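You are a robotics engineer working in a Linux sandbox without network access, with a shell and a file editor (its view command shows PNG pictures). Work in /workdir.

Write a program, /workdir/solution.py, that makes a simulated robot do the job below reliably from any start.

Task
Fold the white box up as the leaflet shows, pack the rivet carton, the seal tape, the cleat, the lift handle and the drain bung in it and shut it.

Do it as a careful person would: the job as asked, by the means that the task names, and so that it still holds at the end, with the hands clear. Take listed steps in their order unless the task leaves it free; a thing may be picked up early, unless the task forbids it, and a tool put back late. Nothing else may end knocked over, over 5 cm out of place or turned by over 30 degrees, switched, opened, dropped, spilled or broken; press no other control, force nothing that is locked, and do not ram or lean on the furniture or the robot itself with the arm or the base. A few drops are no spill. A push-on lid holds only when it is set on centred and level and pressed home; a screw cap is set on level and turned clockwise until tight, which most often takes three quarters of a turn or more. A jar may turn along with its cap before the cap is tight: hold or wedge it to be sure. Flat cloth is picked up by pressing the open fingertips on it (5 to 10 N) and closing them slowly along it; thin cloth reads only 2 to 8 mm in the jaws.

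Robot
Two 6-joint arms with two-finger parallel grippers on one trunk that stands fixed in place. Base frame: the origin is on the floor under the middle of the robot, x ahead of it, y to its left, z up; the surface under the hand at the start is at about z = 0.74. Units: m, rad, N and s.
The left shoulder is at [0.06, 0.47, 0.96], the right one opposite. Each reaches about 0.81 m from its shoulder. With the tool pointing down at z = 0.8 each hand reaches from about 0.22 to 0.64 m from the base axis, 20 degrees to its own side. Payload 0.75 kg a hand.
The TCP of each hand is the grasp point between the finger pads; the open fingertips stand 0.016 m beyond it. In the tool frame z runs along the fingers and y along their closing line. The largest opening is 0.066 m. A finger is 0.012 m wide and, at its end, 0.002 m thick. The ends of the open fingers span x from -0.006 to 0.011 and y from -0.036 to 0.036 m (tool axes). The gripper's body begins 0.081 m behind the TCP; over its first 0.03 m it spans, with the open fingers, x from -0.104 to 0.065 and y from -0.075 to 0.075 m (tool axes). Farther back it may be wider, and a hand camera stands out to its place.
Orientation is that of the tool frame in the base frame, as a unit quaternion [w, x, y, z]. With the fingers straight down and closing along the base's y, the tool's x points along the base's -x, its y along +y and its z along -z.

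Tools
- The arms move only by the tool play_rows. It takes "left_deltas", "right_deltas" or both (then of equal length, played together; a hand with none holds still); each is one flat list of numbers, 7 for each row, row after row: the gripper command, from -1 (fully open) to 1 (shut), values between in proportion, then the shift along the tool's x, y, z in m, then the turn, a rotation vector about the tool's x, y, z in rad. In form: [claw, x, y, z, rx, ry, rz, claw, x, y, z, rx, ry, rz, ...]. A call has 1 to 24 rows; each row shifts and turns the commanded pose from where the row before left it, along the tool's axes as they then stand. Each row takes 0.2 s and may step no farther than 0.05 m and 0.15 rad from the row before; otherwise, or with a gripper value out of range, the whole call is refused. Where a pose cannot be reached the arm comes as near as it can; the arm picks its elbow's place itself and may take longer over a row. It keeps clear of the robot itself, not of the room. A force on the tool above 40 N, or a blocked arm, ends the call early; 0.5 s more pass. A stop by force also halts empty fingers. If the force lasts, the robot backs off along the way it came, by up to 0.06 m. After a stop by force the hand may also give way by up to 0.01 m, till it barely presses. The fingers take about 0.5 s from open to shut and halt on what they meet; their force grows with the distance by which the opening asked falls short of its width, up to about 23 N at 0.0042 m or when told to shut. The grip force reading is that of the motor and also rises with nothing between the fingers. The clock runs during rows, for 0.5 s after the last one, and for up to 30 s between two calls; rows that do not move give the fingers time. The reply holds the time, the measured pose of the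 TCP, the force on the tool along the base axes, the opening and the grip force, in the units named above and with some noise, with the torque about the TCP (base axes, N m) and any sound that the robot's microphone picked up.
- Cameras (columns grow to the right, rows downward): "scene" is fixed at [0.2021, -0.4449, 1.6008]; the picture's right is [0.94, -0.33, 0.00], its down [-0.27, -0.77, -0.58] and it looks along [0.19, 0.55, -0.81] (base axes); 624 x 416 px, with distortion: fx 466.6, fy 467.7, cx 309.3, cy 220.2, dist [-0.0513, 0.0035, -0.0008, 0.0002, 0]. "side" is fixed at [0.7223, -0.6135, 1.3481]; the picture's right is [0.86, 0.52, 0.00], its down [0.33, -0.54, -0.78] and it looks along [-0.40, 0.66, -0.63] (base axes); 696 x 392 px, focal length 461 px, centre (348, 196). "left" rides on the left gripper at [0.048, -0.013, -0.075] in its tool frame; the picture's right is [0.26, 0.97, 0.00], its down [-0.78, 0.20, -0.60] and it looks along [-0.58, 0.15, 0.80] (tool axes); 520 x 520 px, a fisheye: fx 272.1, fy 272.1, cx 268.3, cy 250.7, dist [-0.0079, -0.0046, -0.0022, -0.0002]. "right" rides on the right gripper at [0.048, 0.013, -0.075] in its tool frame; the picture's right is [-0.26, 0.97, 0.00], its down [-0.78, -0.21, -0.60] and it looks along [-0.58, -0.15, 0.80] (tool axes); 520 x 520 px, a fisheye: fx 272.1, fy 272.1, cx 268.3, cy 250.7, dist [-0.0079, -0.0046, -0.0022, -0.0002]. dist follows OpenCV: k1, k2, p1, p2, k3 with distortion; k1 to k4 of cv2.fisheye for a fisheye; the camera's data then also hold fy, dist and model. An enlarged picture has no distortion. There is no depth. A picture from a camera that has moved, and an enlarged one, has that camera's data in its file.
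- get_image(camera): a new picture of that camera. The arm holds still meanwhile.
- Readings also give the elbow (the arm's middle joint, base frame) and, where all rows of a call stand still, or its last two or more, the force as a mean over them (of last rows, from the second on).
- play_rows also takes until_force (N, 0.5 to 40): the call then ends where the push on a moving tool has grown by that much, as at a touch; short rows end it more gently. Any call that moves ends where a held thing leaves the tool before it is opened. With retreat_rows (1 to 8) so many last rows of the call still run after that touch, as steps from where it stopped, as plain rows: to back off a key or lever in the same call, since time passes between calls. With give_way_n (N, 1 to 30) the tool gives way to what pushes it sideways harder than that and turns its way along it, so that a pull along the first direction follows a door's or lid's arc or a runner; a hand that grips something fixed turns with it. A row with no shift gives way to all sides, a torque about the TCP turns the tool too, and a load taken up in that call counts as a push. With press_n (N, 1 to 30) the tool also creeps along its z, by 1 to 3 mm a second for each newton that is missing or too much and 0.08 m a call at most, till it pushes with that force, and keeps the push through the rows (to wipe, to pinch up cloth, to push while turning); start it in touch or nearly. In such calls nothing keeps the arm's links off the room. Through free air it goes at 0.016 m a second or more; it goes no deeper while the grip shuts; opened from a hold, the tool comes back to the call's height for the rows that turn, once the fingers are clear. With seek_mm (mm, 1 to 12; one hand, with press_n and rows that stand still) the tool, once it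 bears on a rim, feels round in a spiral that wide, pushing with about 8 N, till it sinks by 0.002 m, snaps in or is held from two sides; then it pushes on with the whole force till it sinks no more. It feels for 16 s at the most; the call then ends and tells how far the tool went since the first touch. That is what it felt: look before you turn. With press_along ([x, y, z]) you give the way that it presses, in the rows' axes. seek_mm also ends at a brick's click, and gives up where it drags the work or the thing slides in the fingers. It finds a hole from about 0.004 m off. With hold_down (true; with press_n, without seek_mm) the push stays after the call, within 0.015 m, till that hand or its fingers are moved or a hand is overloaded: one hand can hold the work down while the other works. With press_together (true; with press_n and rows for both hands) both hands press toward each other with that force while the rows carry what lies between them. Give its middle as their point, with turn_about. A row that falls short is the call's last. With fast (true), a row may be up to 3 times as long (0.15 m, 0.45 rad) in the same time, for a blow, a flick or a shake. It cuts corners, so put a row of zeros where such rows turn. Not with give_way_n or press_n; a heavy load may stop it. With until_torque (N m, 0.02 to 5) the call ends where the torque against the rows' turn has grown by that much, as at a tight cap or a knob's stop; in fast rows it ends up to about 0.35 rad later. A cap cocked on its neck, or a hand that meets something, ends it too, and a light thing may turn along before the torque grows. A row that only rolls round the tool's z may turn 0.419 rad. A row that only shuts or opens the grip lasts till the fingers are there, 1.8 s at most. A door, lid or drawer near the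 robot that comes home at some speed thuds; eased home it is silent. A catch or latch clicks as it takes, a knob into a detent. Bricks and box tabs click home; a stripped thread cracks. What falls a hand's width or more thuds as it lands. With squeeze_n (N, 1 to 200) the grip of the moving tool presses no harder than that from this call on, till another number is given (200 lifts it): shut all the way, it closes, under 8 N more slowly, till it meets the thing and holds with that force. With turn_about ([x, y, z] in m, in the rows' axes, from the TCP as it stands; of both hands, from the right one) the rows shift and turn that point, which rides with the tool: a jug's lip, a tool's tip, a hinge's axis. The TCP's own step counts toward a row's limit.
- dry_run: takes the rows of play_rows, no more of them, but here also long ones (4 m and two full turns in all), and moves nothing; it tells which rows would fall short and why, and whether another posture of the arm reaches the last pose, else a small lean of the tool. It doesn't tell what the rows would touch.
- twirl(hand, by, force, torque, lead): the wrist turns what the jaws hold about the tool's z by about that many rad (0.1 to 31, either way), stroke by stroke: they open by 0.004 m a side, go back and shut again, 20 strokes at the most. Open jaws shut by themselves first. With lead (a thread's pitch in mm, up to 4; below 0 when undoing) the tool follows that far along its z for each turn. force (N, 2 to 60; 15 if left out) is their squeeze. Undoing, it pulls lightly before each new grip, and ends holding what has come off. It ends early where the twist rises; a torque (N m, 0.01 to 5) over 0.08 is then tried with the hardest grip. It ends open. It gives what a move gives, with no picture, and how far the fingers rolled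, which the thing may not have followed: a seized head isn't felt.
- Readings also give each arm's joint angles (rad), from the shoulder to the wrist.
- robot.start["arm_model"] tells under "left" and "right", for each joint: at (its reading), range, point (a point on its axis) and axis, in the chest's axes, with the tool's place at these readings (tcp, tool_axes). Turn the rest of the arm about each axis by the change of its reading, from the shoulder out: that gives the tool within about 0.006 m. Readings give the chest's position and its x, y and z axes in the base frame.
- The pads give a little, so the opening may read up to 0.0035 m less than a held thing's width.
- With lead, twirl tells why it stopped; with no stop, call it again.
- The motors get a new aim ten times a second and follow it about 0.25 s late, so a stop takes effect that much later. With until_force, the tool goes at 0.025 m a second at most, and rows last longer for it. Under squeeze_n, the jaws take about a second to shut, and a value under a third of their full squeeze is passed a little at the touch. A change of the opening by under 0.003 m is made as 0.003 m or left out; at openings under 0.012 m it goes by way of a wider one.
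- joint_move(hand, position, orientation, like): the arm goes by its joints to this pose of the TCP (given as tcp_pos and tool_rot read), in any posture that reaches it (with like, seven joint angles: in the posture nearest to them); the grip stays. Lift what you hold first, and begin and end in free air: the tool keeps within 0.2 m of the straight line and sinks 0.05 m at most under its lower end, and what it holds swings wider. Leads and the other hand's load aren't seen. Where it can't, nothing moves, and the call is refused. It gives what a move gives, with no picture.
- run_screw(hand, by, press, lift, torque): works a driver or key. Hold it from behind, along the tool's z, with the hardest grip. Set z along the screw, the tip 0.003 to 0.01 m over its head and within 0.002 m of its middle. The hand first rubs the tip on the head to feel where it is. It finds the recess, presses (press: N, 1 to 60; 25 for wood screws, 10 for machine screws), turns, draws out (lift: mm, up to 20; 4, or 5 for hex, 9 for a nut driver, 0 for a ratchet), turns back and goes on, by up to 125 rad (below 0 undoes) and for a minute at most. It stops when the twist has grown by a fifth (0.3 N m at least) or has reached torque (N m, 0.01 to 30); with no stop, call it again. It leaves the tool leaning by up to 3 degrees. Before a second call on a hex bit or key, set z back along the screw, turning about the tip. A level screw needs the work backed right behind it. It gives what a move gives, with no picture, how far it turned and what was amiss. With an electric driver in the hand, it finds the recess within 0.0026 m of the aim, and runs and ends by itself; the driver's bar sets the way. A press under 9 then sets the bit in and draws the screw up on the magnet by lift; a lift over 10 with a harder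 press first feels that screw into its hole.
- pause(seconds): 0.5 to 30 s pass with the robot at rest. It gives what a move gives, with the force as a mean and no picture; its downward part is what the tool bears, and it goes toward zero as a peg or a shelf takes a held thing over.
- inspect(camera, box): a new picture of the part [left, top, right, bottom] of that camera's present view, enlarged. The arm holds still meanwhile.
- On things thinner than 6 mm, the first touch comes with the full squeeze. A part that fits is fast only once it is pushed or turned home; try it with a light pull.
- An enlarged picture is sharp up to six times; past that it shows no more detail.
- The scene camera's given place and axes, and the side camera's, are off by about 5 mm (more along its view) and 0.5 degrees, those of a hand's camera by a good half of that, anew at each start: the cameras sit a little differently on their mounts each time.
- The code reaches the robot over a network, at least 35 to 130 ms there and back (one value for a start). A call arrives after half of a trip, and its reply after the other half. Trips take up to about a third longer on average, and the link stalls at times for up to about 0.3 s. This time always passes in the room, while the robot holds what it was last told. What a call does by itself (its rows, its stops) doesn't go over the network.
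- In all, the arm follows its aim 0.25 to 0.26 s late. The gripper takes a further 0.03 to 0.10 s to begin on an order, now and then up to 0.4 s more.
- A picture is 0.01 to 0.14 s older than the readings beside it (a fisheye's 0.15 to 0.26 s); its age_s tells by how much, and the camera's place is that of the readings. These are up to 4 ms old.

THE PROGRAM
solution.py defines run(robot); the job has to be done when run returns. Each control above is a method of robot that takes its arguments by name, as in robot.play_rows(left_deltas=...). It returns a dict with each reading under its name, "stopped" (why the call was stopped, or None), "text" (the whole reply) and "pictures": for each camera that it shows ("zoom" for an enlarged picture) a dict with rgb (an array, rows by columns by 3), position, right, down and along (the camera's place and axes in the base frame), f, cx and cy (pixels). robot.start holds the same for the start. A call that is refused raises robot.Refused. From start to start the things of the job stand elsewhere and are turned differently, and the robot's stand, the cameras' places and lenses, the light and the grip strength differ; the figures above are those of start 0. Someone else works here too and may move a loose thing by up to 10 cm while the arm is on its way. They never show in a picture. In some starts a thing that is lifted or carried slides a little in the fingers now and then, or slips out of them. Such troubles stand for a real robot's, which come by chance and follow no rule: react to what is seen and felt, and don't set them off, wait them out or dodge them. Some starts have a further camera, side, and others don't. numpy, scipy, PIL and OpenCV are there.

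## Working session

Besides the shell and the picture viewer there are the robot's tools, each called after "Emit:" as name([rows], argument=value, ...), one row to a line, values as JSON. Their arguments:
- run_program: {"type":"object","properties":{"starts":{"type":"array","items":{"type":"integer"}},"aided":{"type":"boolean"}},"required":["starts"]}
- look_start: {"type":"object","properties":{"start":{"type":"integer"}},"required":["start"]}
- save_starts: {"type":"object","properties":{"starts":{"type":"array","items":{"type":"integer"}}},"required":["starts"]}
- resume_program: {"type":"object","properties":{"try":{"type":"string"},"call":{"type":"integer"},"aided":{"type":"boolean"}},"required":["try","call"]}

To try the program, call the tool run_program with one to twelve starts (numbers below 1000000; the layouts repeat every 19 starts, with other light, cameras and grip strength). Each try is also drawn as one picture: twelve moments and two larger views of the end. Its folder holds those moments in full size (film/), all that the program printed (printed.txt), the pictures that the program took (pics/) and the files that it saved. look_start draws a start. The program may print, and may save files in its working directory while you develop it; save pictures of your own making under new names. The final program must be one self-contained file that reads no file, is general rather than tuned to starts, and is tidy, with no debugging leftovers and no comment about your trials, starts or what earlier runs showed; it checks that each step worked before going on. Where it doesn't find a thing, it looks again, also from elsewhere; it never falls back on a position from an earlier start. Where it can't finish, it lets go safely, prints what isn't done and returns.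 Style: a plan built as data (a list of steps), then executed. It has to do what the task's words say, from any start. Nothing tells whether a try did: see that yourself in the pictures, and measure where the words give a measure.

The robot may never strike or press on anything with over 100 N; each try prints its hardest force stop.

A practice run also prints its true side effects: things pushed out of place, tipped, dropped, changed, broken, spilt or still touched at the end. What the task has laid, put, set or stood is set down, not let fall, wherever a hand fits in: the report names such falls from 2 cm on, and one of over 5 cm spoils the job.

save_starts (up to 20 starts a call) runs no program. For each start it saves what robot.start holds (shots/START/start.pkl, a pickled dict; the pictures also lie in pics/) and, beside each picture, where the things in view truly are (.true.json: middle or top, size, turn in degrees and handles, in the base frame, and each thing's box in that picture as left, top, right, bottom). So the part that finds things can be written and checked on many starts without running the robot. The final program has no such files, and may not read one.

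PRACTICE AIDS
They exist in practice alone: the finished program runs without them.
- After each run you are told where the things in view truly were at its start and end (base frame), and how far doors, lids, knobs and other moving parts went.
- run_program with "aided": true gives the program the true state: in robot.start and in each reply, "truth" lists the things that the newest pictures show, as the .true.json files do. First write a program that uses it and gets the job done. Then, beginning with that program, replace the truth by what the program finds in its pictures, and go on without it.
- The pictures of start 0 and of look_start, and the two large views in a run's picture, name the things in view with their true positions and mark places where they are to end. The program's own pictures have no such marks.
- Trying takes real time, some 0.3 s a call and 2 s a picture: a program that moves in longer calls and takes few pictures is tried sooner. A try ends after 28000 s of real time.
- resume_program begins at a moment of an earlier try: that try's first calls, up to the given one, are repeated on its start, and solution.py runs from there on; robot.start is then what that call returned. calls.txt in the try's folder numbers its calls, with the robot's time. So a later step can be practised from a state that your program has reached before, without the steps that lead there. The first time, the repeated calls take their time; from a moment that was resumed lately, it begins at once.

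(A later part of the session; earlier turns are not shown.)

View /workdir/pics/a.png

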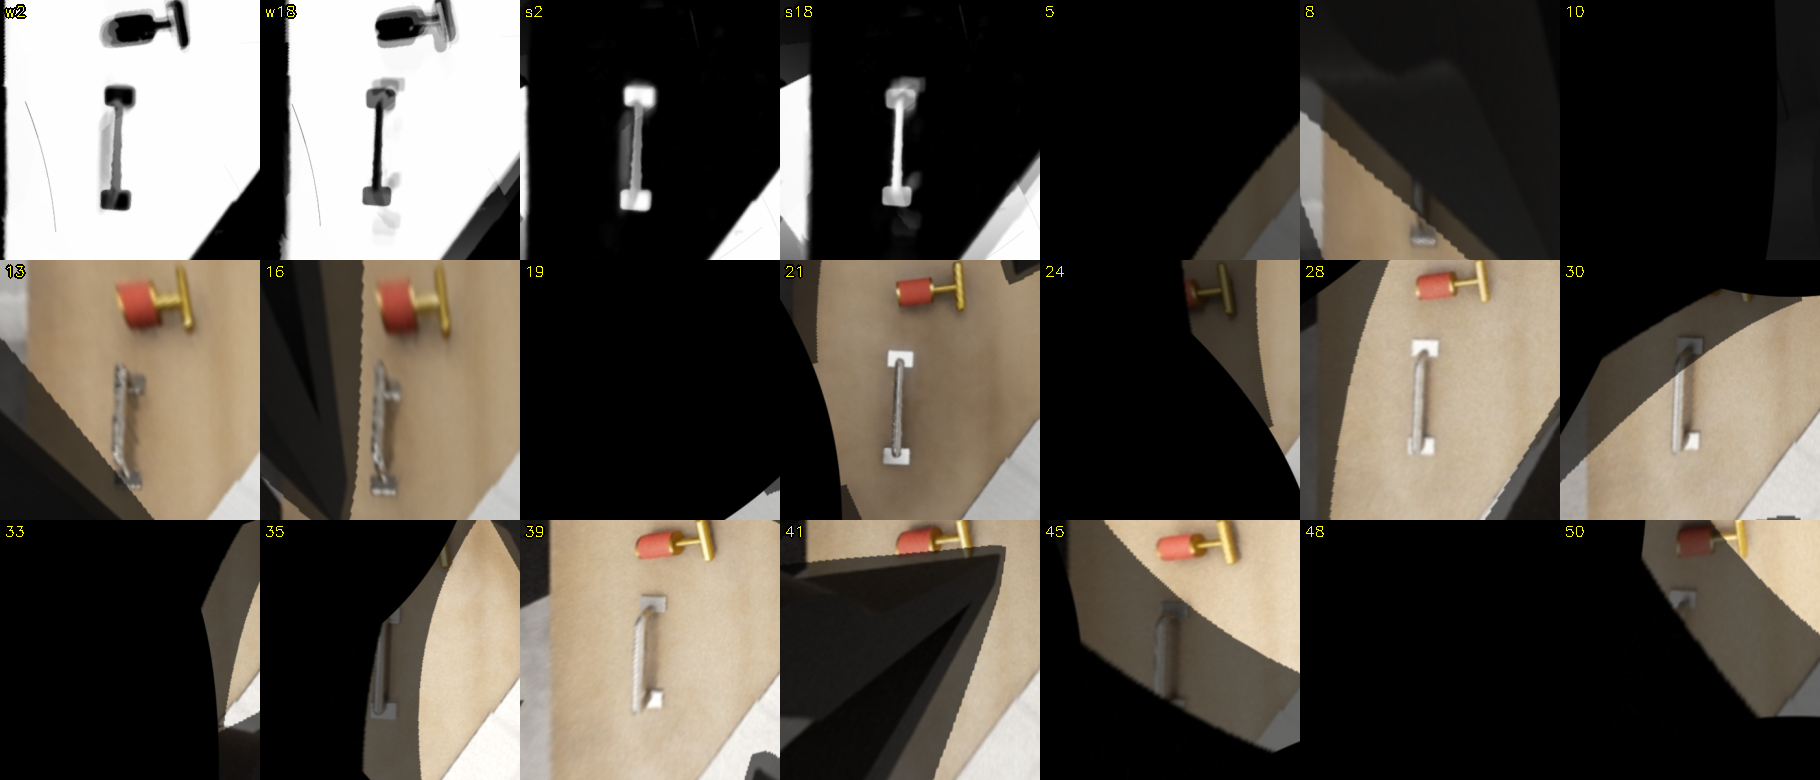

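```bash
cd /workdir && sed -n 1,63p dev/body.py; cat > /tmp/s429b.py <<'E'
exec(open('/tmp/ur.py').read())
def note_thing(thing,score,t): pass
j,view=surveyed('161_start429')
rig=j.rig
def why(**paths):
    paths = {h: p if isinstance(p, list) else [p] for h, p in paths.items()}
    return '%d %s@%d' % min((round(v * 1000), n, k) for k in range(max(map(len, paths.values()))) for n, v in rig.rooms(**{h: p[min(k, len(p) - 1)] for h, p in paths.items()}).items())
def note_place(stay, best, paths):
    print('    place', round(stay * 1000), '>', round(best[0] * 1000), (best[1] * [1000, 1000, 57.3]).round(), [why(**p) for p in paths(j.box.put(*best[1]))])
h=j.things['lift handle']
for ns,far,s in (((75,76,77,78),0,1),((89,90,91,92),0,1),((104,105,106,107),0,1),((116,117,118,119),0,1),((189,190,191),87,-1),((199,200,201),87,-1),((205,206,207),87,-1),((220,221,222,223),87,-1),((237,238,239,240),87,-1),((272,273,274),87,-1),((327,328,329,330),87,-1)):
    V=[view(n) for n in ns]; j.box['far']=far
    m,so=locate(j.box,V,0.09,{})
    sc,t=h.find(Overhead([v for v in V if v.name in HANDS]),(0.27,0.05),0.06)
    print(ns[0],m.sum(),so.sum(),(j.box.t[:2,3]*1000).round(),round(np.degrees(j.box.yaw)),'handle',round(sc,2),(t[:2,3]*1000).round(),round(np.degrees(np.arctan2(t[1,0],t[0,0])))%180)
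    paths=lambda box: [{"left": [ear_pinch(box, s, 105, -166, 50, 0)] + ear_roll(box, s, (25, 48))}, side_hands(box, s)]
    print('   now',[why(**p) for p in paths(j.box)])
    j.best_place(paths,(),SIDES[s],-1)
E
python3 /tmp/s429b.py
```

```text
# ---------------------------------------------------------------- room for the arms
DECK_FRONT, DECK_BOTTOM, DECK_TOP = 0.18, 0.77, 0.833


def along_edges(corners, pairs, step):
    return np.vstack([np.linspace(corners[i], corners[k], 2 + int(np.linalg.norm(corners[i] - corners[k]) / step))
                      for i, k in pairs])


def frustum(a, b):
    """Points on the edges between two level rectangles, each x, x, y, y, z in mm."""
    corners = np.array([(r[i], r[k], r[4]) for r in (a, b) for i, k in ((0, 2), (1, 2), (1, 3), (0, 3))]) / 1000
    pairs = [(k + n, (k + 1) % 4 + n) for k in range(4) for n in (0, 4)] + [(k, k + 4) for k in range(4)]
    return np.unique(along_edges(corners, pairs, 0.022), axis=0)


FINGER = np.vstack([frustum((-3, 9, 0, 2.5, 16), (-24, 22, 2, 26, -45)),
                    frustum((-26, 26, 0, 27, -55), (-26, 26, 0, 27, -76))])
HOUSING = np.vstack([frustum((-22, 22, -75, 75, -81), (-22, 22, -75, 75, -101)),
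                     frustum((-104, -45, -22, 22, -96), (-122, -45, -22, 22, -150)),
                     frustum((42, 66, -23, -3, -72), (42, 66, -23, -3, -93))])


def body(hand, q, gap):
    """Balls (x, y, z, radius) that outline an arm and its hand, the fingers first."""
    t, joints, _ = chain(hand, q)
    finger = FINGER + [0, gap / 2, 0]
    points = np.vstack([finger, finger * [1, -1, 1], HOUSING * [1, SIDE[hand], 1]]) @ t[:3, :3].T + t[:3, 3]
    links = along_edges([joints[0], joints[2], joints[3], t[:3, 3] - 0.125 * t[:3, 2]], [(0, 1), (1, 2), (2, 3)], 0.035)
    return np.vstack([np.c_[points, np.zeros(len(points))], np.c_[links, np.full(len(links), 0.036)]])


def apart(a, b):
    return (cdist(a[:, :3], b[:, :3]) - a[:, 3:] - b[:, 3]).min()


def off_deck(balls):
    d = np.column_stack([balls[:, 0] - DECK_FRONT, np.maximum(DECK_BOTTOM - balls[:, 2], balls[:, 2] - DECK_TOP)])
    return (np.linalg.norm(np.maximum(d, 0), axis=1) + np.minimum(d.max(1), 0) - balls[:, 3]).min()


def off_pedestal(hand, balls):
    """The spare room between a hand and the pedestal under its own shoulder."""
    p = balls[balls[:, 3] == 0]
    return (np.linalg.norm(p[:, :2] - shoulder(hand)[:2], axis=1) - np.interp(p[:, 2], [0.9, 0.92], [0.102, 0.092])).min()


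def joint_room(q):
    """How far (scaled to m) the joints are from their ends, from a stretched elbow and from a straight wrist."""
    return 0.06 * min((q - LIMITS[:, 0]).min() - 0.08, (LIMITS[:, 1] - q).min() - 0.08, q[2] - 0.55, q[4] - 0.2)


def box_balls(box, step=0.03):
    """Points along the panels' rims and over the floor."""
    ts = box.frames()[0]
    flat = [along_edges(np.c_[poly, np.zeros(len(poly))], [(k - 1, k) for k in range(len(poly))], step) for poly in OUTLINES]
    flat[0] = table_grid((0, 0), 0.1, 0.2 / round(0.2 / step), 0).reshape(-1, 3) * [1, 0.75, 0]
    points = np.vstack([p @ t[:3, :3].T + t[:3, 3] for p, t in zip(flat, ts)])
    return np.c_[points, np.zeros(len(points))]


75 1741 1863 [454. 248.] 6 handle 0.06 [328. 110.] 92
   now ['-73 left joints@0', '-34 right joints@0']
    place -73 > -1 [285. 293.   5.] ['21 left joints@0', '1 right joints@0']
89 1269 1348 [420. 244.] -7 handle 0.0 [204. -16.] 172
   now ['-37 left joints@0', '0 right joints@0']
    place -37 > -1 [285. 293.   5.] ['21 left joints@0', '1 right joints@0']
104 1305 1385 [403. 245.] -13 handle 0.25 [328.  83.] 163
   now ['-8 left joints@0', '4 right joints@0']
    place -8 > -6 [403. 245. -13.] ['-8 left joints@0', '4 right joints@0']
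116 1340 1397 [393. 246.] -16 handle 0.18 [336.  81.] 157
   now ['-1 left joints@0', '5 right joints@0']
    place -1 > 1 [393. 246. -16.] ['-1 left joints@0', '5 right joints@0']
189 1000 1107 [360. 244.] -5 handle 0.0 [204. -16.] 172
   now ['-30 left deck@0', '-15 left deck@0']
    place -30 > -28 [360. 244.  -5.] ['-30 left deck@0', '-15 left deck@0']
199 1067 1164 [399. 238.] -2 handle 0.0 [204. -16.] 172
   now ['0 left things@1', '3 right joints@0']
    place 0 > 2 [399. 238.  -2.] ['0 left things@1', '3 right joints@0']
205 992 1084 [400. 238.] -2 handle 0.68 [251.  49.] 120
   now ['-1 left things@1', '3 right joints@0']
    place -1 > 1 [400. 238.  -2.] ['-1 left things@1', '3 right joints@0']
220 1488 1690 [399. 238.] -2 handle 0.28 [286. 100.] 129
   now ['0 left things@1', '3 right joints@0']
    place 0 > 2 [399. 238.  -2.] ['0 left things@1', '3 right joints@0']
237 1537 1735 [399. 238.] -2 handle 0.33 [336.  64.] 174
   now ['0 left things@1', '3 right joints@0']
    place 0 > 2 [399. 238.  -2.] ['0 left things@1', '3 right joints@0']
272 1088 1150 [426. 222.] -11 handle 0.0 [204. -16.] 172
   now ['0 left deck@0', '6 right joints@0']
    place 0 > 2 [426. 222. -11.] ['0 left deck@0', '6 right joints@0']
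327 1600 1776 [439. 227.] -12 handle 0.32 [300. 112.] 128
   now ['4 left things@0', '3 right joints@0']
```

```bash
cd /workdir && cat dev/load.py; nproc; cat > /tmp/evm.py <<'E'
exec(open('/workdir/dev/vt.py').read())
import os,sys
from multiprocessing import Pool
cv2.setNumThreads(1)
def one(d):
    run=os.path.basename(d); out=[]
    try: j,log=load(run)
    except Exception as e: return []
    truth={}
    for n in sorted(log):
        e=log[n]
        for t in e.get('truth') or []: truth[t['name']]=t
        if e['kind']!='pic' or e['name']!='left' or not e.get('box'): continue
        b=e['box'][0]; loc=(e['tips']['left'][:3,3]-b[:3,3])@b[:3,:3]*1000
        if abs(abs(loc[0])-130)>12 or abs(loc[1]+166)>12 or loc[2]>25: continue
        try: v=view_of(run,e)
        except Exception: continue
        v.mount=j.rig.cal.mount['left']; oh=Overhead([v])
        for ent in THINGS:
            th=Thing(*ent); T=truth.get(th.name)
            if not T: continue
            c=np.array(T['centre']); dist=np.linalg.norm(c[:2]-e['tips']['left'][:2,3])
            if dist>0.16: continue
            sc,t=th.find(oh,c[:2],0.06)
            th.t=t; same=th.align(pose([*c[:2],TABLE],rz(np.radians(T['yaw']))))
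            out.append((run,n,th.name,round(dist*1000),round(sc,2),sc>th.sure,same,round(np.linalg.norm(t[:2,3]-c[:2])*1000)))
    return out
ds=[os.path.dirname(f) for f in sorted(glob.glob('/workdir/runs/1*/log.pkl'))]
print(len(ds))
with Pool(4) as p: R=sum(p.map(one,ds),[])
pickle.dump(R,open('/tmp/evm.pkl','wb'))
for lo,hi in ((0,60),(60,90),(90,120),(120,160)):
    r=[x for x in R if lo<=x[3]<hi]; s=[x for x in r if x[5]]
    print(lo,hi,len(r),'seen',len(s),'wrong',sum(not x[6] for x in s),'err',np.percentile([x[7] for x in s] or [0],[50,90,100]))
for x in [x for x in R if x[5] and not x[6]][:25]: print(x)
E
OMP_NUM_THREADS=1 timeout 550 python3 /tmp/evm.py
```

```text
exec(open('/workdir/dev/off.py').read())
import zlib,glob
def unplain(o):
    if isinstance(o, dict):
        d = {k: unplain(v) for k, v in o.items()}
        if '__cls' in d:
            x = object.__new__(globals()[d.pop('__cls')]); x.__dict__.update(d); return x
        return d
    if isinstance(o, (list, tuple)): return type(o)(unplain(v) for v in o)
    return o
def load(run,n=None):
    d=sorted(glob.glob(f'/workdir/runs/{run}*'))[0]
    n=n or max(int(f.split('_')[-1][:-4]) for f in glob.glob(d+'/snap_*'))
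    return unplain(pickle.loads(zlib.decompress(open(f'{d}/snap_{n}.pkl','rb').read()))[1]),{e['n']:e for e in pickle.load(open(d+'/log.pkl','rb'))}
2
85
0 60 5 seen 2 wrong 0 err [4.5 5.7 6. ]
60 90 6 seen 1 wrong 1 err [4. 4. 4.]
90 120 38 seen 29 wrong 3 err [ 5.   9.2 13. ]
120 160 57 seen 27 wrong 5 err [ 4.  12.4 17. ]
('100_start286', 57, 'rivet carton', 125, 0.57, True, np.False_, 6)
('100_start302', 56, 'rivet carton', 148, 0.31, True, np.False_, 15)
('102_start305', 58, 'rivet carton', 122, 0.49, True, np.False_, 13)
('104_start305', 56, 'rivet carton', 119, 0.5, True, np.False_, 13)
('108_start319', 118, 'drain bung', 61, 0.66, True, np.False_, 4)
('108_start321', 58, 'rivet carton', 149, 0.32, True, np.False_, 17)
('108_start324', 58, 'rivet carton', 122, 0.5, True, np.False_, 12)
('141_start391', 95, 'rivet carton', 116, 0.38, True, np.False_, 10)
('142_start391', 77, 'rivet carton', 97, 0.57, True, np.False_, 1)
```

```bash
cd /workdir && cat > /tmp/e.py <<'E'
exec(open('dev/ed.py').read())
ed('job','''    def pictures(self, hands, margin):''','''    def things_moved(self, views):
        """Note where the things under the left hand lie now, as the blank may have pushed them; tells whether any has moved."""
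        overhead, moved = Overhead([view for view in views if view.name == "left"]), False
        for thing in self.loose_things():
            if np.linalg.norm(thing.t[:3, 3] - self.rig.goal["left"].p) < 0.11:
                score, t = thing.find(overhead, thing.t[:3, 3], 0.06)
                note_thing(thing, score, t)
                if score > thing.sure and not thing.align(t):
                    thing.t, moved = t, True
        self.rig.ground.mark(self.loose_things())
        return moved

    def pictures(self, hands, margin):''',
'''        self.make_room(lambda box: [{"left": [ear_pinch(box, s, 105, -166, 50, 0)] + ear_roll(box, s, (25, 48))},
                                    side_hands(box, s)], rising=SIDES[s])
        self.go_alone("left", ear_pinch(self.box, s, 105, -166, 50, 0).but(UP * 0.014))
        self.watch("left")
''','''        for _ in range(3):
            self.make_room(lambda box: [{"left": [ear_pinch(box, s, 105, -166, 50, 0)] + ear_roll(box, s, (25, 48))},
                                        side_hands(box, s)], rising=SIDES[s])
            self.go_alone("left", ear_pinch(self.box, s, 105, -166, 50, 0).but(UP * 0.014))
            if not self.things_moved(self.watch("left")):
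                break
''')
E
python3 /tmp/e.py; sed 's/^UNTIL, TRIES = 99, 5/UNTIL, TRIES = 3, 5/' dev/all.py > dev/x3.py; python3 dev/mk.py x3; grep -n "def table_grid" -A6 dev/*.py | head -10
```

```text
dev/vision.py:327:def table_grid(centre, half, cell, z):
dev/vision.py-328-    s = np.arange(-half, half + cell / 2, cell)
dev/vision.py-329-    x, y = np.meshgrid(centre[0] + s, centre[1] + s)
dev/vision.py-330-    return np.stack([x, y, np.full_like(x, z)], -1)
dev/vision.py-331-
dev/vision.py-332-
dev/vision.py-333-def find_blank(views, centre, half, yaws, cell=0.005):
```

Emit:
run_program(starts=[429,448], aided=true)

```text
start 429: the program ran to its end; ended at 387 s after 237 calls; force stops 0; side effects: kit box front is still touched; picture: runs/163_start429/film.png
truly, at the start (base frame, m): white box middle [0.436, 0.242, 0.741], turned 36.0 degrees; rivet carton middle [0.559, 0.044, 0.75], turned -89.0 degrees; white box inside top [0.435, 0.244, 0.743], turned 36.0 degrees; seal tape middle [0.622, -0.07, 0.749], turned -14.0 degrees; cleat middle [0.489, -0.026, 0.749], turned 74.0 degrees; lift handle middle [0.269, 0.053, 0.75], turned -88.0 degrees; drain bung middle [0.295, -0.041, 0.75], turned -7.0 degrees; lamp rocker middle [0.37, -0.23, 0.759], turned -87.0 degrees; white box left side middle [0.334, 0.168, 0.741], turned to 0.0 degrees (shut 90.0, open 0.0); white box left back ear middle [0.275, 0.249, 0.741], turned to 0.0 degrees (shut 90.0, open 0.0); white box back wall middle [0.376, 0.324, 0.741], turned to -0.0 degrees (shut 90.0, open 0.0); white box left front ear middle [0.395, 0.085, 0.741], turned to -0.0 degrees (shut 90.0, open 0.0); lamp rocker middle [0.37, -0.286, 0.759], turned -94.0 degrees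; white box front wall middle [0.496, 0.161, 0.741], turned to -0.0 degrees (shut 90.0, open 0.0); voltmeter middle [0.455, -0.245, 0.754], turned -86.0 degrees; white box wall top middle [0.512, 0.138, 0.741], turned to -0.0 degrees (shut 90.0, open 0.0)
truly, at the end (base frame, m): white box middle [0.426, 0.229, 0.742], turned -9.0 degrees; rivet carton middle [0.558, 0.04, 0.75], turned -83.0 degrees; white box inside top [0.426, 0.231, 0.743], turned -9.0 degrees; seal tape middle [0.622, -0.07, 0.749], turned -14.0 degrees; cleat middle [0.489, -0.026, 0.749], turned 74.0 degrees; lift handle middle [0.251, 0.03, 0.75], turned -55.0 degrees; drain bung middle [0.295, -0.041, 0.75], turned -7.0 degrees; white box front wall middle [0.409, 0.129, 0.741], turned to -0.0 degrees (shut 90.0, open 0.0); white box wall top middle [0.405, 0.102, 0.741], turned to 0.2 degrees (shut 90.0, open 0.0); white box inner wall middle [0.4, 0.075, 0.742], turned to 0.1 degrees (shut 90.0, open 0.0); white box left front ear middle [0.303, 0.146, 0.765], turned to -4.5 degrees (shut 90.0, open 0.0); white box left side middle [0.322, 0.246, 0.766], turned to 81.7 degrees (shut 90.0, open 0.0); white box right front ear middle [0.515, 0.111, 0.766], turned to -7.5 degrees (shut 90.0, open 0.0); white box left back ear middle [0.337, 0.346, 0.765], turned to -4.6 degrees (shut 90.0, open 0.0); white box right side middle [0.528, 0.212, 0.766], turned to 85.4 degrees (shut 90.0, open 0.0); white box back wall middle [0.442, 0.329, 0.742], turned to -0.0 degrees (shut 90.0, open 0.0)
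truly, parts that move: white box left side turns from 90 (shut) to 0 (open) degrees: 0 at the start, 0 to 145 on the way, 81.7 at the end; white box left back ear turns from 90 (shut) to 0 (open) degrees: 0 at the start, -19.4 to 0.2 on the way, -4.6 at the end; white box back wall turns from 90 (shut) to 0 (open) degrees: -0 at the start, -0 to 0.3 on the way, -0 at the end; white box left front ear turns from 90 (shut) to 0 (open) degrees: -0 at the start, -19.2 to 0.6 on the way, -4.5 at the end; white box front wall turns from 90 (shut) to 0 (open) degrees: -0 at the start, -0.1 to -0 on the way, -0 at the end; white box wall top turns from 90 (shut) to 0 (open) degrees: -0 at the start, -0.1 to 0.2 on the way, 0.2 at the end; white box lid flap turns from 90 (shut) to 0 (open) degrees: 0 at the start, 0 to 0 on the way, 0 at the end; white box lid turns from 90 (shut) to 0 (open) degrees: 0 at the start, 0 to 0 on the way, 0 at the end

start 448: the program ran to its end; ended at 312 s after 186 calls; force stops 0; side effects: kit box front is still touched; picture: runs/163_start448/film.png
truly, at the start (base frame, m): white box middle [0.436, 0.242, 0.741], turned 36.0 degrees; rivet carton middle [0.559, 0.044, 0.75], turned -89.0 degrees; white box inside top [0.435, 0.244, 0.743], turned 36.0 degrees; seal tape middle [0.622, -0.07, 0.749], turned -14.0 degrees; cleat middle [0.489, -0.026, 0.749], turned 74.0 degrees; lift handle middle [0.269, 0.052, 0.75], turned -88.0 degrees; drain bung middle [0.295, -0.041, 0.75], turned -7.0 degrees; white box back wall middle [0.376, 0.324, 0.741], turned to -0.0 degrees (shut 90.0, open 0.0); white box left back ear middle [0.275, 0.249, 0.741], turned to 0.0 degrees (shut 90.0, open 0.0); white box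 left side middle [0.334, 0.168, 0.741], turned to 0.0 degrees (shut 90.0, open 0.0); white box lid middle [0.319, 0.401, 0.741], turned to 0.0 degrees (shut 90.0, open 0.0); lamp rocker middle [0.37, -0.23, 0.759], turned -87.0 degrees; white box left lid wing middle [0.224, 0.335, 0.741], turned to 0.0 degrees (shut 90.0, open 0.0); white box right back ear middle [0.478, 0.398, 0.741], turned to 0.0 degrees (shut 90.0, open 0.0); white box right side middle [0.538, 0.317, 0.741], turned to 0.0 degrees (shut 90.0, open 0.0); white box front wall middle [0.496, 0.161, 0.741], turned to -0.0 degrees (shut 90.0, open 0.0)
truly, at the end (base frame, m): white box middle [0.403, 0.226, 0.742], turned -6.0 degrees; rivet carton middle [0.559, 0.044, 0.75], turned -89.0 degrees; white box inside top [0.403, 0.227, 0.743], turned -6.0 degrees; seal tape middle [0.622, -0.07, 0.749], turned -14.0 degrees; cleat middle [0.489, -0.026, 0.749], turned 74.0 degrees; lift handle middle [0.251, 0.049, 0.75], turned -64.0 degrees; drain bung middle [0.295, -0.041, 0.75], turned -7.0 degrees; white box front wall middle [0.392, 0.125, 0.741], turned to -0.0 degrees (shut 90.0, open 0.0); white box wall top middle [0.389, 0.097, 0.741], turned to 0.5 degrees (shut 90.0, open 0.0); white box inner wall middle [0.387, 0.07, 0.742], turned to 0.1 degrees (shut 90.0, open 0.0); white box left front ear middle [0.284, 0.136, 0.765], turned to -10.5 degrees (shut 90.0, open 0.0); white box left side middle [0.3, 0.237, 0.766], turned to 84.7 degrees (shut 90.0, open 0.0); white box right front ear middle [0.498, 0.113, 0.766], turned to -6.1 degrees (shut 90.0, open 0.0); white box left back ear middle [0.305, 0.337, 0.765], turned to -10.6 degrees (shut 90.0, open 0.0); white box right side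 middle [0.506, 0.215, 0.766], turned to 85.0 degrees (shut 90.0, open 0.0); white box back wall middle [0.414, 0.326, 0.742], turned to -0.0 degrees (shut 90.0, open 0.0)
truly, parts that move: white box back wall turns from 90 (shut) to 0 (open) degrees: -0 at the start, -0.6 to 0.1 on the way, -0 at the end; white box left back ear turns from 90 (shut) to 0 (open) degrees: 0 at the start, -29.7 to 0.1 on the way, -10.6 at the end; white box left side turns from 90 (shut) to 0 (open) degrees: 0 at the start, 0 to 149 on the way, 84.7 at the end; white box lid turns from 90 (shut) to 0 (open) degrees: 0 at the start, 0 to 0 on the way, 0 at the end; white box left lid wing turns from 90 (shut) to 0 (open) degrees: 0 at the start, 0 to 0.1 on the way, 0.1 at the end; white box right back ear turns from 90 (shut) to 0 (open) degrees: 0 at the start, -20.6 to 0 on the way, -6.4 at the end; white box right side turns from 90 (shut) to 0 (open) degrees: 0 at the start, 0 to 145.3 on the way, 85 at the end; white box front wall turns from 90 (shut) to 0 (open) degrees: -0 at the start, -0.1 to 0.3 on the way, -0 at the end
```

```bash
cd /workdir && for s in 429 448; do echo "--- $s"; cut -c1-150 runs/163_start$s/out.txt | tail -n +6; done
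```

```text
--- 429
== snap 41 find the blank and the things t=78.7
    place -119 > 0 [375. 260. -25.] ['10 left joints@0', '2 right joints@0']
  ?? call 49 (-2, 'right joints', 0) fold_side>pinch_ear>make_room>slide>press
   fingers 0.1 -0.0
  ?? call 51 (-1, 'right things', 0) fold_side>pinch_ear>make_room>slide>lift
    seen 55 1219/1294 off[-1 -2]-0
    place -79 > 1 [375. 260. -25.] ['10 left joints@0', '2 right joints@0']
   fingers 0.1 -0.2
    seen 68 1293/1348 off[-1 -3]-0
    place -37 > 2 [375. 260. -25.] ['10 left joints@0', '2 right joints@0']
   fingers -0.3 0.4
    seen 80 1329/1413 off[-1 -3]-0
    place -7 > 2 [375. 260. -25.] ['10 left joints@0', '2 right joints@0']
   fingers -0.2 -0.7
    seen 92 1323/1389 off[-1 -2]-0
    place -2 > 2 [375. 260. -25.] ['10 left joints@0', '2 right joints@0']
   fingers 0.1 -0.5
    seen 103 1321/1393 off[ 0 -2]0
    place 1 > 3 [391. 247. -17.] ['1 left joints@0', '5 right joints@0']
    seen 109 1057/1109 off[ 0 -2]0
    thing 109 rivet carton 0.64 off[-3 -2]-18 tilt 0
    thing 109 cleat 0.54 off[ 4 10]-7 tilt 0
    place 1 > 3 [391. 247. -17.] ['1 left joints@0', '5 right joints@0']
    seen 113 1059/1107 off[ 0 -2]0
    thing 113 rivet carton 0.56 off[-2 -1]-20 tilt 0
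    thing 113 cleat 0.52 off[ 4 10]-7 tilt 0
  !! call 124 ['stopped in row 9 (left hand): the held thing left the tool; the commanded pose is now the measured one'] stopped in row 9 (left hand):
125 roll | l [ 107.7 -128.2   10.8] e[-9.5  2.3 -5.9] F[ 2.7  0.7 16.8] g24.9
    pic 126 off[-24  -6]7 far=5
    seen 133 1190/1245 far~5 off[ 0 -2]-0 far=5
    seen 138 1067/1110 off[ 0 -2]-0
    thing 138 rivet carton 0.36 off[ -6 -24]-43 tilt 0
    thing 138 cleat 0.77 off[2 5]-6 tilt 0
    seen 142 1069/1110 off[ 0 -2]-0
    thing 142 rivet carton 0.38 off[ -6 -24]-44 tilt 0
    thing 142 cleat 0.77 off[2 5]-5 tilt 0
153 roll | l [ 110.  -127.5   13.5] e[-7.1  3.  -3.1] F[-8.8  8.  30.1] g34.2
    pic 154 off[-24  -7]6 far=49
    seen 160 1059/1132 far~21 off[-1 -3]0 far=22
172 over | l [ 44.7 -11.7  19.6] e[12.9 -1.7 13.1] F[ 3.2  1.1 15.7] g59.9
    pic 173 off[-2 -1]0 far=146 fbe=-23 ffe=-23
    seen 178 926/1034 far~85 ffe~-8 fbe~-8 off[-2 -2]-0 far=86 fbe=-8 ffe=-8
== snap 178 fold the far side up t=283.9
    place -38 > 0 [400. 246.  -2.] ['1 left deck@0', '1 right joints@0']
    seen 187 1058/1165 off[-1 -3]-0
    place 0 > 2 [398. 240.  -2.] ['0 left deck@0', '3 right joints@0']
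    seen 192 986/1082 off[-1 -2]-0
    thing 192 lift handle 0.50 off[-3 -1]1 tilt 0
    place -4 > 0 [403. 247.  -2.] ['0 left things@0', '0 right joints@0']
    seen 201 1078/1169 off[-1 -2]0
    place -1 > 1 [402. 246.  -1.] ['-1 left things@0', '0 right joints@0']
    seen 206 955/1073 off[-2 -1]0
    thing 206 lift handle 0.39 off[-4  0]3 tilt 0
217 roll | l [-112.1 -133.6   13.5] e[ 5.  -3.1 -3.1] F[-9.7  6.1 25.1] g33.9
    pic 218 off[ 20 -16]-7 near=44
    seen 224 897/955 near~19 off[-1 -2]-0 near=19
231 over | l [-42.1 -12.4  18.8] e[-3.6 -2.4  3. ] F[-9.4  3.5 15.6] g61.3
    pic 232 off[ 4 -2]-0 nbe=-19 near=145 nfe=-19
    seen 237 969/1102 near~81 nfe~-5 nbe~-5 off[-1 -3]0 nbe=-5 near=82 nfe=-4
== snap 237 fold the near side up t=386.5
== snap 237 end t=386.5
--- 448
== snap 41 find the blank and the things t=76.9
    place -118 > 1 [375. 260. -21.] ['9 left joints@0', '3 right joints@0']
  ?? call 49 (-1, 'right joints', 0) fold_side>pinch_ear>make_room>slide>press
   fingers -0.4 0.1
    seen 55 1280/1337 off[-5 -1]0
    place -38 > 2 [375. 260. -21.] ['9 left joints@0', '3 right joints@0']
   fingers -0.5 -0.1
    seen 68 1400/1524 off[-4 -1]-0
    place 0 > 2 [391. 250. -13.] ['0 left joints@0', '4 right joints@0']
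    seen 74 906/939 off[-4 -1]-0
    thing 74 rivet carton 0.53 off[ -8 -14]-51 tilt 0
    thing 74 cleat 0.85 off[-3  5]-2 tilt 0
    place 0 > 2 [391. 250. -13.] ['0 left joints@0', '4 right joints@0']
    seen 78 884/931 off[-4 -1]-0
    thing 78 rivet carton 0.51 off[ -8 -15]-50 tilt 0
    thing 78 cleat 0.84 off[-3  5]-2 tilt 0
89 roll | l [ 110.7 -128.4   13.7] e[-6.5  2.1 -2.9] F[-10.7   7.8  30.6] g33.8
    pic 90 off[-27 -10]7 far=45
    seen 97 1177/1235 far~20 off[-4 -1]-1 far=20
109 over | l [44.5 -9.4 20. ] e[12.7  0.6 13.5] F[ 2.9  1.3 15.3] g60.0
    pic 110 off[-5  0]0 far=145 fbe=-21 ffe=-20
    seen 115 1027/1099 far~85 ffe~-6 fbe~-7 off[-4 -1]-0 far=85 fbe=-6 ffe=-6
== snap 115 fold the far side up t=197.1
    place -23 > 2 [405. 239.  -2.] ['3 left deck@0', '2 right joints@0']
    seen 125 1147/1232 off[-4 -1]0
    seen 130 938/1006 off[-5  0]0
    thing 130 lift handle 0.66 off[-5  0]1 tilt 0
    place -9 > -3 [395. 260.   0.] ['-3 left things@0', '-3 right joints@0']
    seen 139 1171/1249 off[-4 -1]0
    place -3 > -1 [395. 258.  -0.] ['-3 left things@0', '-2 right joints@0']
    seen 144 940/1018 off[-4  0]0
    thing 144 lift handle 0.67 off[-5  0]1 tilt 0
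  ?? call 145 (-3, 'left things', 0) fold_side>pinch_ear
  ?? call 146 (-2, 'left things', 0) fold_side>pinch_ear
155 roll | l [-114.5 -132.8   13.9] e[ 2.7 -2.3 -2.8] F[-11.6   8.2  26.7] g34.8
    pic 156 off[10 -9]-5 near=45
    seen 162 974/1090 near~20 off[-4  0]0 near=20
    place 1 > 6 [405. 227.  -5.] ['6 right joints@0']
    seen 171 1149/1239 off[-3 -2]-0
180 over | l [-40.3 -12.2  19.3] e[-2.8 -2.2  5.9] F[-9.7  4.5 18.9] g61.6
    pic 181 off[-2 -1]-0 nbe=-30 near=149 nfe=-29
    seen 186 911/1021 near~84 nfe~-10 nbe~-10 off[-4  0]0 nbe=-11 near=85 nfe=-10
== snap 186 fold the near side up t=311.6
== snap 186 end t=311.6
```

```bash
cd /workdir && cat > /tmp/e.py <<'E'
exec(open('dev/ed.py').read())
ed('job','''        """Note where the things under the left hand lie now, as the blank may have pushed them; tells whether any has moved."""
        overhead, moved = Overhead([view for view in views if view.name == "left"]), False
        for thing in self.loose_things():
            if np.linalg.norm(thing.t[:3, 3] - self.rig.goal["left"].p) < 0.11:
''','''        """Find the things by the left hand anew where bare table shows in their place; tells whether any has moved."""
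        overhead, ground, moved = Overhead([view for view in views if view.name == "left"]), self.rig.ground, False
        for thing in self.loose_things():
            bare = overhead.share("wood", ground.grid[ground.under(thing, 0)] + UP * thing.size[2] / 2).mean()
            if bare > 0.25 and np.linalg.norm(thing.t[:3, 3] - self.rig.goal["left"].p) < 0.11:
''','''        self.rig.ground.mark(self.loose_things())
        return moved''','''        ground.mark(self.loose_things())
        return moved''')
E
python3 /tmp/e.py
python3 - <<'E'
s=open('/tmp/evm.py').read()
s=s.replace("            sc,t=th.find(oh,c[:2],0.06)","""            th.t=pose([*(c[:2]+(b[:2,3]-np.array(truth['white box']['centre'][:2])).clip(-0.005,0.005)),TABLE],rz(np.radians(T['yaw']))); G=Ground()
            bare=oh.share('wood',G.grid[G.under(th,0)]+UP*th.size[2]/2).mean()
            sc,t=th.find(oh,c[:2],0.06)""").replace("*1000)))\n    return","*1000),round(float(bare),2)))\n    return").replace("dist>0.16","dist>0.125").replace('Pool(4)','Pool(2)')
s+="""
for nm in sorted({x[2] for x in R}): print(nm,sorted(x[8] for x in R if x[2]==nm))
"""
open('/tmp/evm.py','w').write(s)
E
OMP_NUM_THREADS=1 timeout 550 python3 /tmp/evm.py
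```

```text
87
0 60 9 seen 5 wrong 0 err [5.  5.6 6. ]
60 90 12 seen 7 wrong 5 err [10.  16.4 17. ]
90 120 45 seen 36 wrong 7 err [ 5. 10. 25.]
120 160 11 seen 6 wrong 3 err [ 5.5 12.5 13. ]
('100_start286', 57, 'rivet carton', 125, 0.57, True, np.False_, 6, 0.0)
('102_start305', 58, 'rivet carton', 122, 0.49, True, np.False_, 13, 0.0)
('104_start305', 56, 'rivet carton', 119, 0.5, True, np.False_, 13, 0.0)
('108_start319', 118, 'drain bung', 61, 0.66, True, np.False_, 4, 0.28)
('108_start324', 58, 'rivet carton', 122, 0.5, True, np.False_, 12, 0.0)
('141_start391', 95, 'rivet carton', 116, 0.38, True, np.False_, 10, 0.0)
('142_start391', 77, 'rivet carton', 97, 0.57, True, np.False_, 1, 0.0)
('163_start429', 108, 'rivet carton', 95, 0.64, True, np.False_, 4, 0.0)
('163_start429', 108, 'cleat', 80, 0.53, True, np.False_, 10, 0.1)
('163_start429', 112, 'rivet carton', 95, 0.55, True, np.False_, 3, 0.0)
('163_start429', 112, 'cleat', 80, 0.52, True, np.False_, 11, 0.09)
('163_start429', 137, 'rivet carton', 98, 0.36, True, np.False_, 25, 0.0)
('163_start429', 141, 'rivet carton', 97, 0.37, True, np.False_, 25, 0.0)
('163_start448', 73, 'rivet carton', 78, 0.52, True, np.False_, 16, 0.0)
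('163_start448', 77, 'rivet carton', 81, 0.5, True, np.False_, 17, 0.0)
cleat [0.0, 0.05, 0.06, 0.06, 0.07, 0.09, 0.09, 0.1, 0.11, 0.12, 0.12, 0.13, 0.13, 0.14, 0.14, 0.14, 0.14, 0.14, 0.14, 0.14, 0.15, 0.15, 0.15, 0.15, 0.15, 0.15, 0.16, 0.16, 0.17, 0.18, 0.19]
drain bung [0.0, 0.0, 0.0, 0.03, 0.03, 0.03, 0.05, 0.12, 0.15, 0.18, 0.18, 0.19, 0.19, 0.2, 0.22, 0.23, 0.24, 0.28, 0.31]
lift handle [0.18, 0.19, 0.24, 0.25, 0.25, 0.27, 0.27, 0.28, 0.35, 0.43, 0.45, 0.46, 0.46, 0.47, 0.47]
rivet carton [0.0, 0.0, 0.0, 0.0, 0.0, 0.0, 0.0, 0.0, 0.0, 0.0, 0.0, 0.0]
```

```bash
cd /workdir && cat > /tmp/s429c.py <<'E'
exec(open('/tmp/ur.py').read())
def note_thing(thing,score,t): print('   ',thing.name,round(score,2),t[:2,3].round(3).tolist())
j,view=surveyed('161_start429'); h=j.things['lift handle']; t0=h.t.copy(); G=j.rig.ground
V=[view(n) for n in (206,227,244)]
for run,n in (('163_start429',191),('163_start448',129)):
    jj,log=load(run); v=view_of(run,log[n]); v.mount=jj.rig.cal.mount['left']; V.append(v)
for v in V:
    h.t=t0.copy(); j.rig.goal['left']=Goal([0.264,0.077,0.754],DOWN,0.05)
    print(Overhead([v]).share('wood',G.grid[G.under(h,0)]+UP*0.011).mean(), j.things_moved([v]))
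E
python3 /tmp/s429c.py | tail -n +7; python3 dev/final.py; diff /tmp/solution_160.py solution.py
```

```text
0.88911915 True
    lift handle 0.68 [0.255, 0.046]
0.88277924 True
    lift handle 0.61 [0.255, 0.04]
0.8709822 True
    lift handle 0.51 [0.254, 0.031]
0.91481495 True
    lift handle 0.67 [0.257, 0.048]
0.84077746 True
undefined set()
unused []
2301 lines; longest 133
1618a1619,1630
>     def things_moved(self, views):
>         """Find the things by the left hand anew where bare table shows in their place; tells whether any has moved."""
>         overhead, ground, moved = Overhead([view for view in views if view.name == "left"]), self.rig.ground, False
>         for thing in self.loose_things():
>             bare = overhead.share("wood", ground.grid[ground.under(thing, 0)] + UP * thing.size[2] / 2).mean()
>             if bare > 0.25 and np.linalg.norm(thing.t[:3, 3] - self.rig.goal["left"].p) < 0.11:
>                 score, t = thing.find(overhead, thing.t[:3, 3], 0.06)
>                 if score > thing.sure and not thing.align(t):
>                     thing.t, moved = t, True
>         ground.mark(self.loose_things())
>         return moved
> 
1805,1808c1817,1822
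<         self.make_room(lambda box: [{"left": [ear_pinch(box, s, 105, -166, 50, 0)] + ear_roll(box, s, (25, 48))},
<                                     side_hands(box, s)], rising=SIDES[s])
<         self.go_alone("left", ear_pinch(self.box, s, 105, -166, 50, 0).but(UP * 0.014))
<         self.watch("left")
---
>         for _ in range(3):
>             self.make_room(lambda box: [{"left": [ear_pinch(box, s, 105, -166, 50, 0)] + ear_roll(box, s, (25, 48))},
>                                         side_hands(box, s)], rising=SIDES[s])
>             self.go_alone("left", ear_pinch(self.box, s, 105, -166, 50, 0).but(UP * 0.014))
>             if not self.things_moved(self.watch("left")):
>                 break
```

```bash
cd /workdir && sed -i 's/if bare > 0.25 and/if bare > 0.5 and/' dev/job.py && grep -n "thing\.t\b.*=\|\.t = \|\.t, " dev/job.py dev/packing.py dev/things.py | grep -v "==" | cut -c1-170; grep -n "def sample" -A10 dev/*.py | head -14; grep -n "def aside" -A22 dev/packing.py
```

```text
dev/job.py:63:                thing.t = t
dev/job.py:75:                    thing.t, moved = t, True
dev/job.py:212:            step = difference(place.t, self.box.t)
dev/job.py:560:        thing.t = t if score > thing.sure else None
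dev/job.py:581:        planned, (hand, grip, place) = thing.t, plan(Packer(self.rig, self.box, thing))
dev/job.py:593:        thing.t = t
dev/job.py:600:        take, drop = grasp(thing, thing.t, *grip), grasp(thing, place, *grip[:2], 0, *grip[3:]).but(gap=0)
dev/job.py:643:                thing.t = self.box.t
dev/packing.py:75:                goal = grasp(thing, thing.t, *grip)
dev/things.py:68:        self.name, self.looks, self.squeeze, self.t = name, [(1.0, parts)], squeeze, None
dev/things.py:100:        self.t = max((self.t @ pose((0, 0, 0), rz(a)) for a in turns), key=lambda option: option[:3, 0] @ t[:3, 0])
dev/things.py:101:        return np.linalg.norm(difference(self.t, t) * [1, 1, 1, 0, 0, 0.08]) < 0.01
dev/base.py:151:def sample(img, px, border=0.0):
dev/base.py-152-    px = np.clip(np.asarray(px, np.float32), -50, 5000)
dev/base.py-153-    flat = px.reshape(-1, px.shape[-2], 2)
dev/base.py-154-    out = cv2.remap(img, flat[..., 0], flat[..., 1], cv2.INTER_LINEAR, borderValue=border)
dev/base.py-155-    return out.reshape(px.shape[:-1] + img.shape[2:])
dev/base.py-156-
dev/base.py-157-
dev/base.py-158-def find_steps(img, u, n, reach, hidden=None):
dev/base.py-159-    """Where the picture darkens most along the normals n from the pixels u: offset and depth."""
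dev/base.py-160-    s = np.arange(-reach - 1.5, reach + 1.6, 0.5)
dev/base.py-161-    px = u[:, None] + n[:, None] * s[None, :, None]
--
dev/flatfit.py:8:def sample(poly,step=0.004):
dev/flatfit.py-9-    P=[];N=[]
44:    def aside(self, place):
45-        """A move out of the way of the box at another place."""
46-        move = self.to_spot(self.takes(self.ways, self.thing.t), lambda t: off_box(place, self.thing, t) > 0.04)
47-        require(move, f"no hand can move the {self.thing.name} aside")
48-        return move
49-
50-    def plan(self):
51-        """A move into the box, or else one that makes that easier."""
52-        thing = self.thing
53-        puts = {(hand, grip): max(((self.room(hand, grip, t), t) for t in slots(self.box, thing, grip[0])), key=first)
54-                for hand, grip in self.ways if grip[2] == 0 and thing.width(grip[0]) == thing.grip[2]}
55-        most = max(map(first, puts.values()))
56-        require(most > -0.004, f"no hand can set the {thing.name} into the box")
57-        roomy, possible = ([way for way in puts if puts[way][0] > least] for least in (min(most - 0.001, 0), -0.004))
58-        direct, tight, takes = (self.takes(ways, thing.t) for ways in (roomy, possible, self.ways))
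59-        if direct[0][0] < min(takes[0][0] - 0.004, 0):
60-            move = self.to_spot(takes[:6], lambda t: any(self.room(*onward, t) > 0.005 for onward in roomy))
61-            if move:
62-                return move
63-        for room, way in (direct[0], tight[0]):
64-            if room > -0.02:
65-                return *way, puts[way][1]
66-        require(takes[0][0] < 0, f"no hand that can take the {thing.name} can pass it on")
```

```bash
cd /workdir && sed -n 578,652p dev/job.py; grep -n "def to_spot" -A16 dev/packing.py
```

```text
    def carry(self, thing, plan):
        """Move a thing as a packer plans it, if a last look shows it where it was planned for."""
        self.rig.ground.mark(self.loose_things(but=thing))
        planned, (hand, grip, place) = thing.t, plan(Packer(self.rig, self.box, thing))
        print("   plan", hand, grip, in_tray(self.box, place))
        hover = before_grasp(thing, planned, *grip)
        self.go_alone(hand, hover)
        if not self.sight(thing, hand, planned[:3, 3]):
            require(self.seek_thing(thing, planned[:3, 3]), f"the {thing.name} was not found")
            self.go_alone(hand, hover)
        if thing.align(planned):
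            self.shift(thing, hand, grip, place)

    def record(self, thing, t):
        """Keep where a thing now lies; once in the tray, it is no longer among those to pack."""
        thing.t = t
        if in_tray(self.box, t):
            del self.things[thing.name]

    def shift(self, thing, hand, grip, place):
        """Take a thing and set it down at a place; if it is lost on the way, see where it went."""
        rig, width, squeeze = self.rig, thing.width(grip[0]), thing.squeeze
        take, drop = grasp(thing, thing.t, *grip), grasp(thing, place, *grip[:2], 0, *grip[3:]).but(gap=0)
        drawn = len(grip) > 3
        lift = UP * (0.001 if drawn else CARRY)

        def held():
            return bool(0.4 * width < rig.gap(hand) < width + (0.024 if drawn else 0.012))

        def lower(goal):
            rig.settle(hand, 0.0015, tries=2, squeeze=squeeze)
            rig.move(speed=0.05, squeeze=squeeze, **{hand: goal})
            for _ in range(2):
                if rig.miss(hand)[2] < -0.003 and rig.reply[hand + "_ft_force"][2] < 6:
                    rig.settle(hand, axes=UP, tries=1, squeeze=squeeze)

        rig.move(**{hand: take.but(UP * 0.028)})
        lower(take)
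        show("take", hand)
        require(rig.miss(hand)[2] > -0.007, "the fingers met something")
        rig.move(rest=7, squeeze=squeeze, **{hand: take.but(gap=0)})
        self.taken_at[hand], rig.lost_at = take, take.p
        show("shut", hand)
        for path in ([take.but(lift, gap=0)], rig.detour(hand, take.but(lift), drop.but(lift))):
            if held():
                rig.move(speed=0.12, squeeze=squeeze, **{hand: path})
        if held() and in_tray(self.box, place):
            slot = inv(self.box.t) @ place
            self.watch(hand, shift=0.035)
            place = self.box.t @ slot
            drop = grasp(thing, place, *grip[:2]).but(gap=0)
            rig.move(squeeze=squeeze, **{hand: drop.but(UP * CARRY)})
        if held():
            lower(drop)
        show("drop", hand)
        arrived = held()
        del self.taken_at[hand]
        if arrived:
            self.record(thing, place)
        here = rig.here(hand).but(gap=min(rig.gap(hand) + 0.007, OPEN))
        rig.move(**{hand: [here] * 4 + [here.but(UP * (drop.p[2] + CARRY - here.p[2]))]})
        if not arrived:
            thing.fell()
            if not self.seek_thing(thing, rig.lost_at):
                require(in_tray(self.box, pose(rig.lost_at, DOWN), 0.03), f"the {thing.name} was lost")
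                thing.t = self.box.t
            self.record(thing, thing.t)

    # ------------------------------------------------------------ shutting
    def shut_box(self):
        if self.box["back"] + self.box["lid"] < 170:
            self.shut_lid()
        self.park("right")
        views = self.watch("left", shift=0.025, loose=dict.fromkeys(("back", "lid"), (0, 95)))
        require(self.box["back"] + self.box["lid"] >= 170, "the lid does not stay shut")
35:    def to_spot(self, takes, fits):
36-        """One of the best takes and the nearest spot that fits, if there are such."""
37-        takes = [way for room, way in takes if room > max(takes[0][0] - 0.002, -0.02)]
38-        for t in self.spots() if takes else ():
39-            way = next(((hand, grip) for hand, grip in takes if self.room(hand, grip[:2], t) > 0), None)
40-            if way and fits(t):
41-                return *way, t
42-        return None
43-
44-    def aside(self, place):
45-        """A move out of the way of the box at another place."""
46-        move = self.to_spot(self.takes(self.ways, self.thing.t), lambda t: off_box(place, self.thing, t) > 0.04)
47-        require(move, f"no hand can move the {self.thing.name} aside")
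48-        return move
49-
50-    def plan(self):
51-        """A move into the box, or else one that makes that easier."""
```

```bash
cd /workdir && grep -n "def spots" -A10 dev/packing.py; python3 dev/final.py && cp solution.py /tmp/solution_164.py && rm -rf /tmp/dev_164 && cp -r dev /tmp/dev_164
```

```text
27:    def spots(self):
28-        """Free places on the table, the nearest first."""
29-        spots = table_grid((0.45, -0.05), 0.2, 0.025, TABLE).reshape(-1, 3)
30-        for p in sorted(spots, key=lambda p: np.linalg.norm(p - self.thing.t[:3, 3])):
31-            ball = np.array([[*p, self.thing.size[0] / 2 + 0.012]])
32-            if p[0] > 0.29 and min(self.rig.ground.room(ball), apart(ball, self.balls)) > 0 and not in_tray(self.box, pose(p, DOWN)):
33-                yield from (pose(p, rz(yaw)) for yaw in np.radians(np.arange(0, 360, 30)))
34-
35-    def to_spot(self, takes, fits):
36-        """One of the best takes and the nearest spot that fits, if there are such."""
37-        takes = [way for room, way in takes if room > max(takes[0][0] - 0.002, -0.02)]
undefined set()
unused []
2301 lines; longest 133
```

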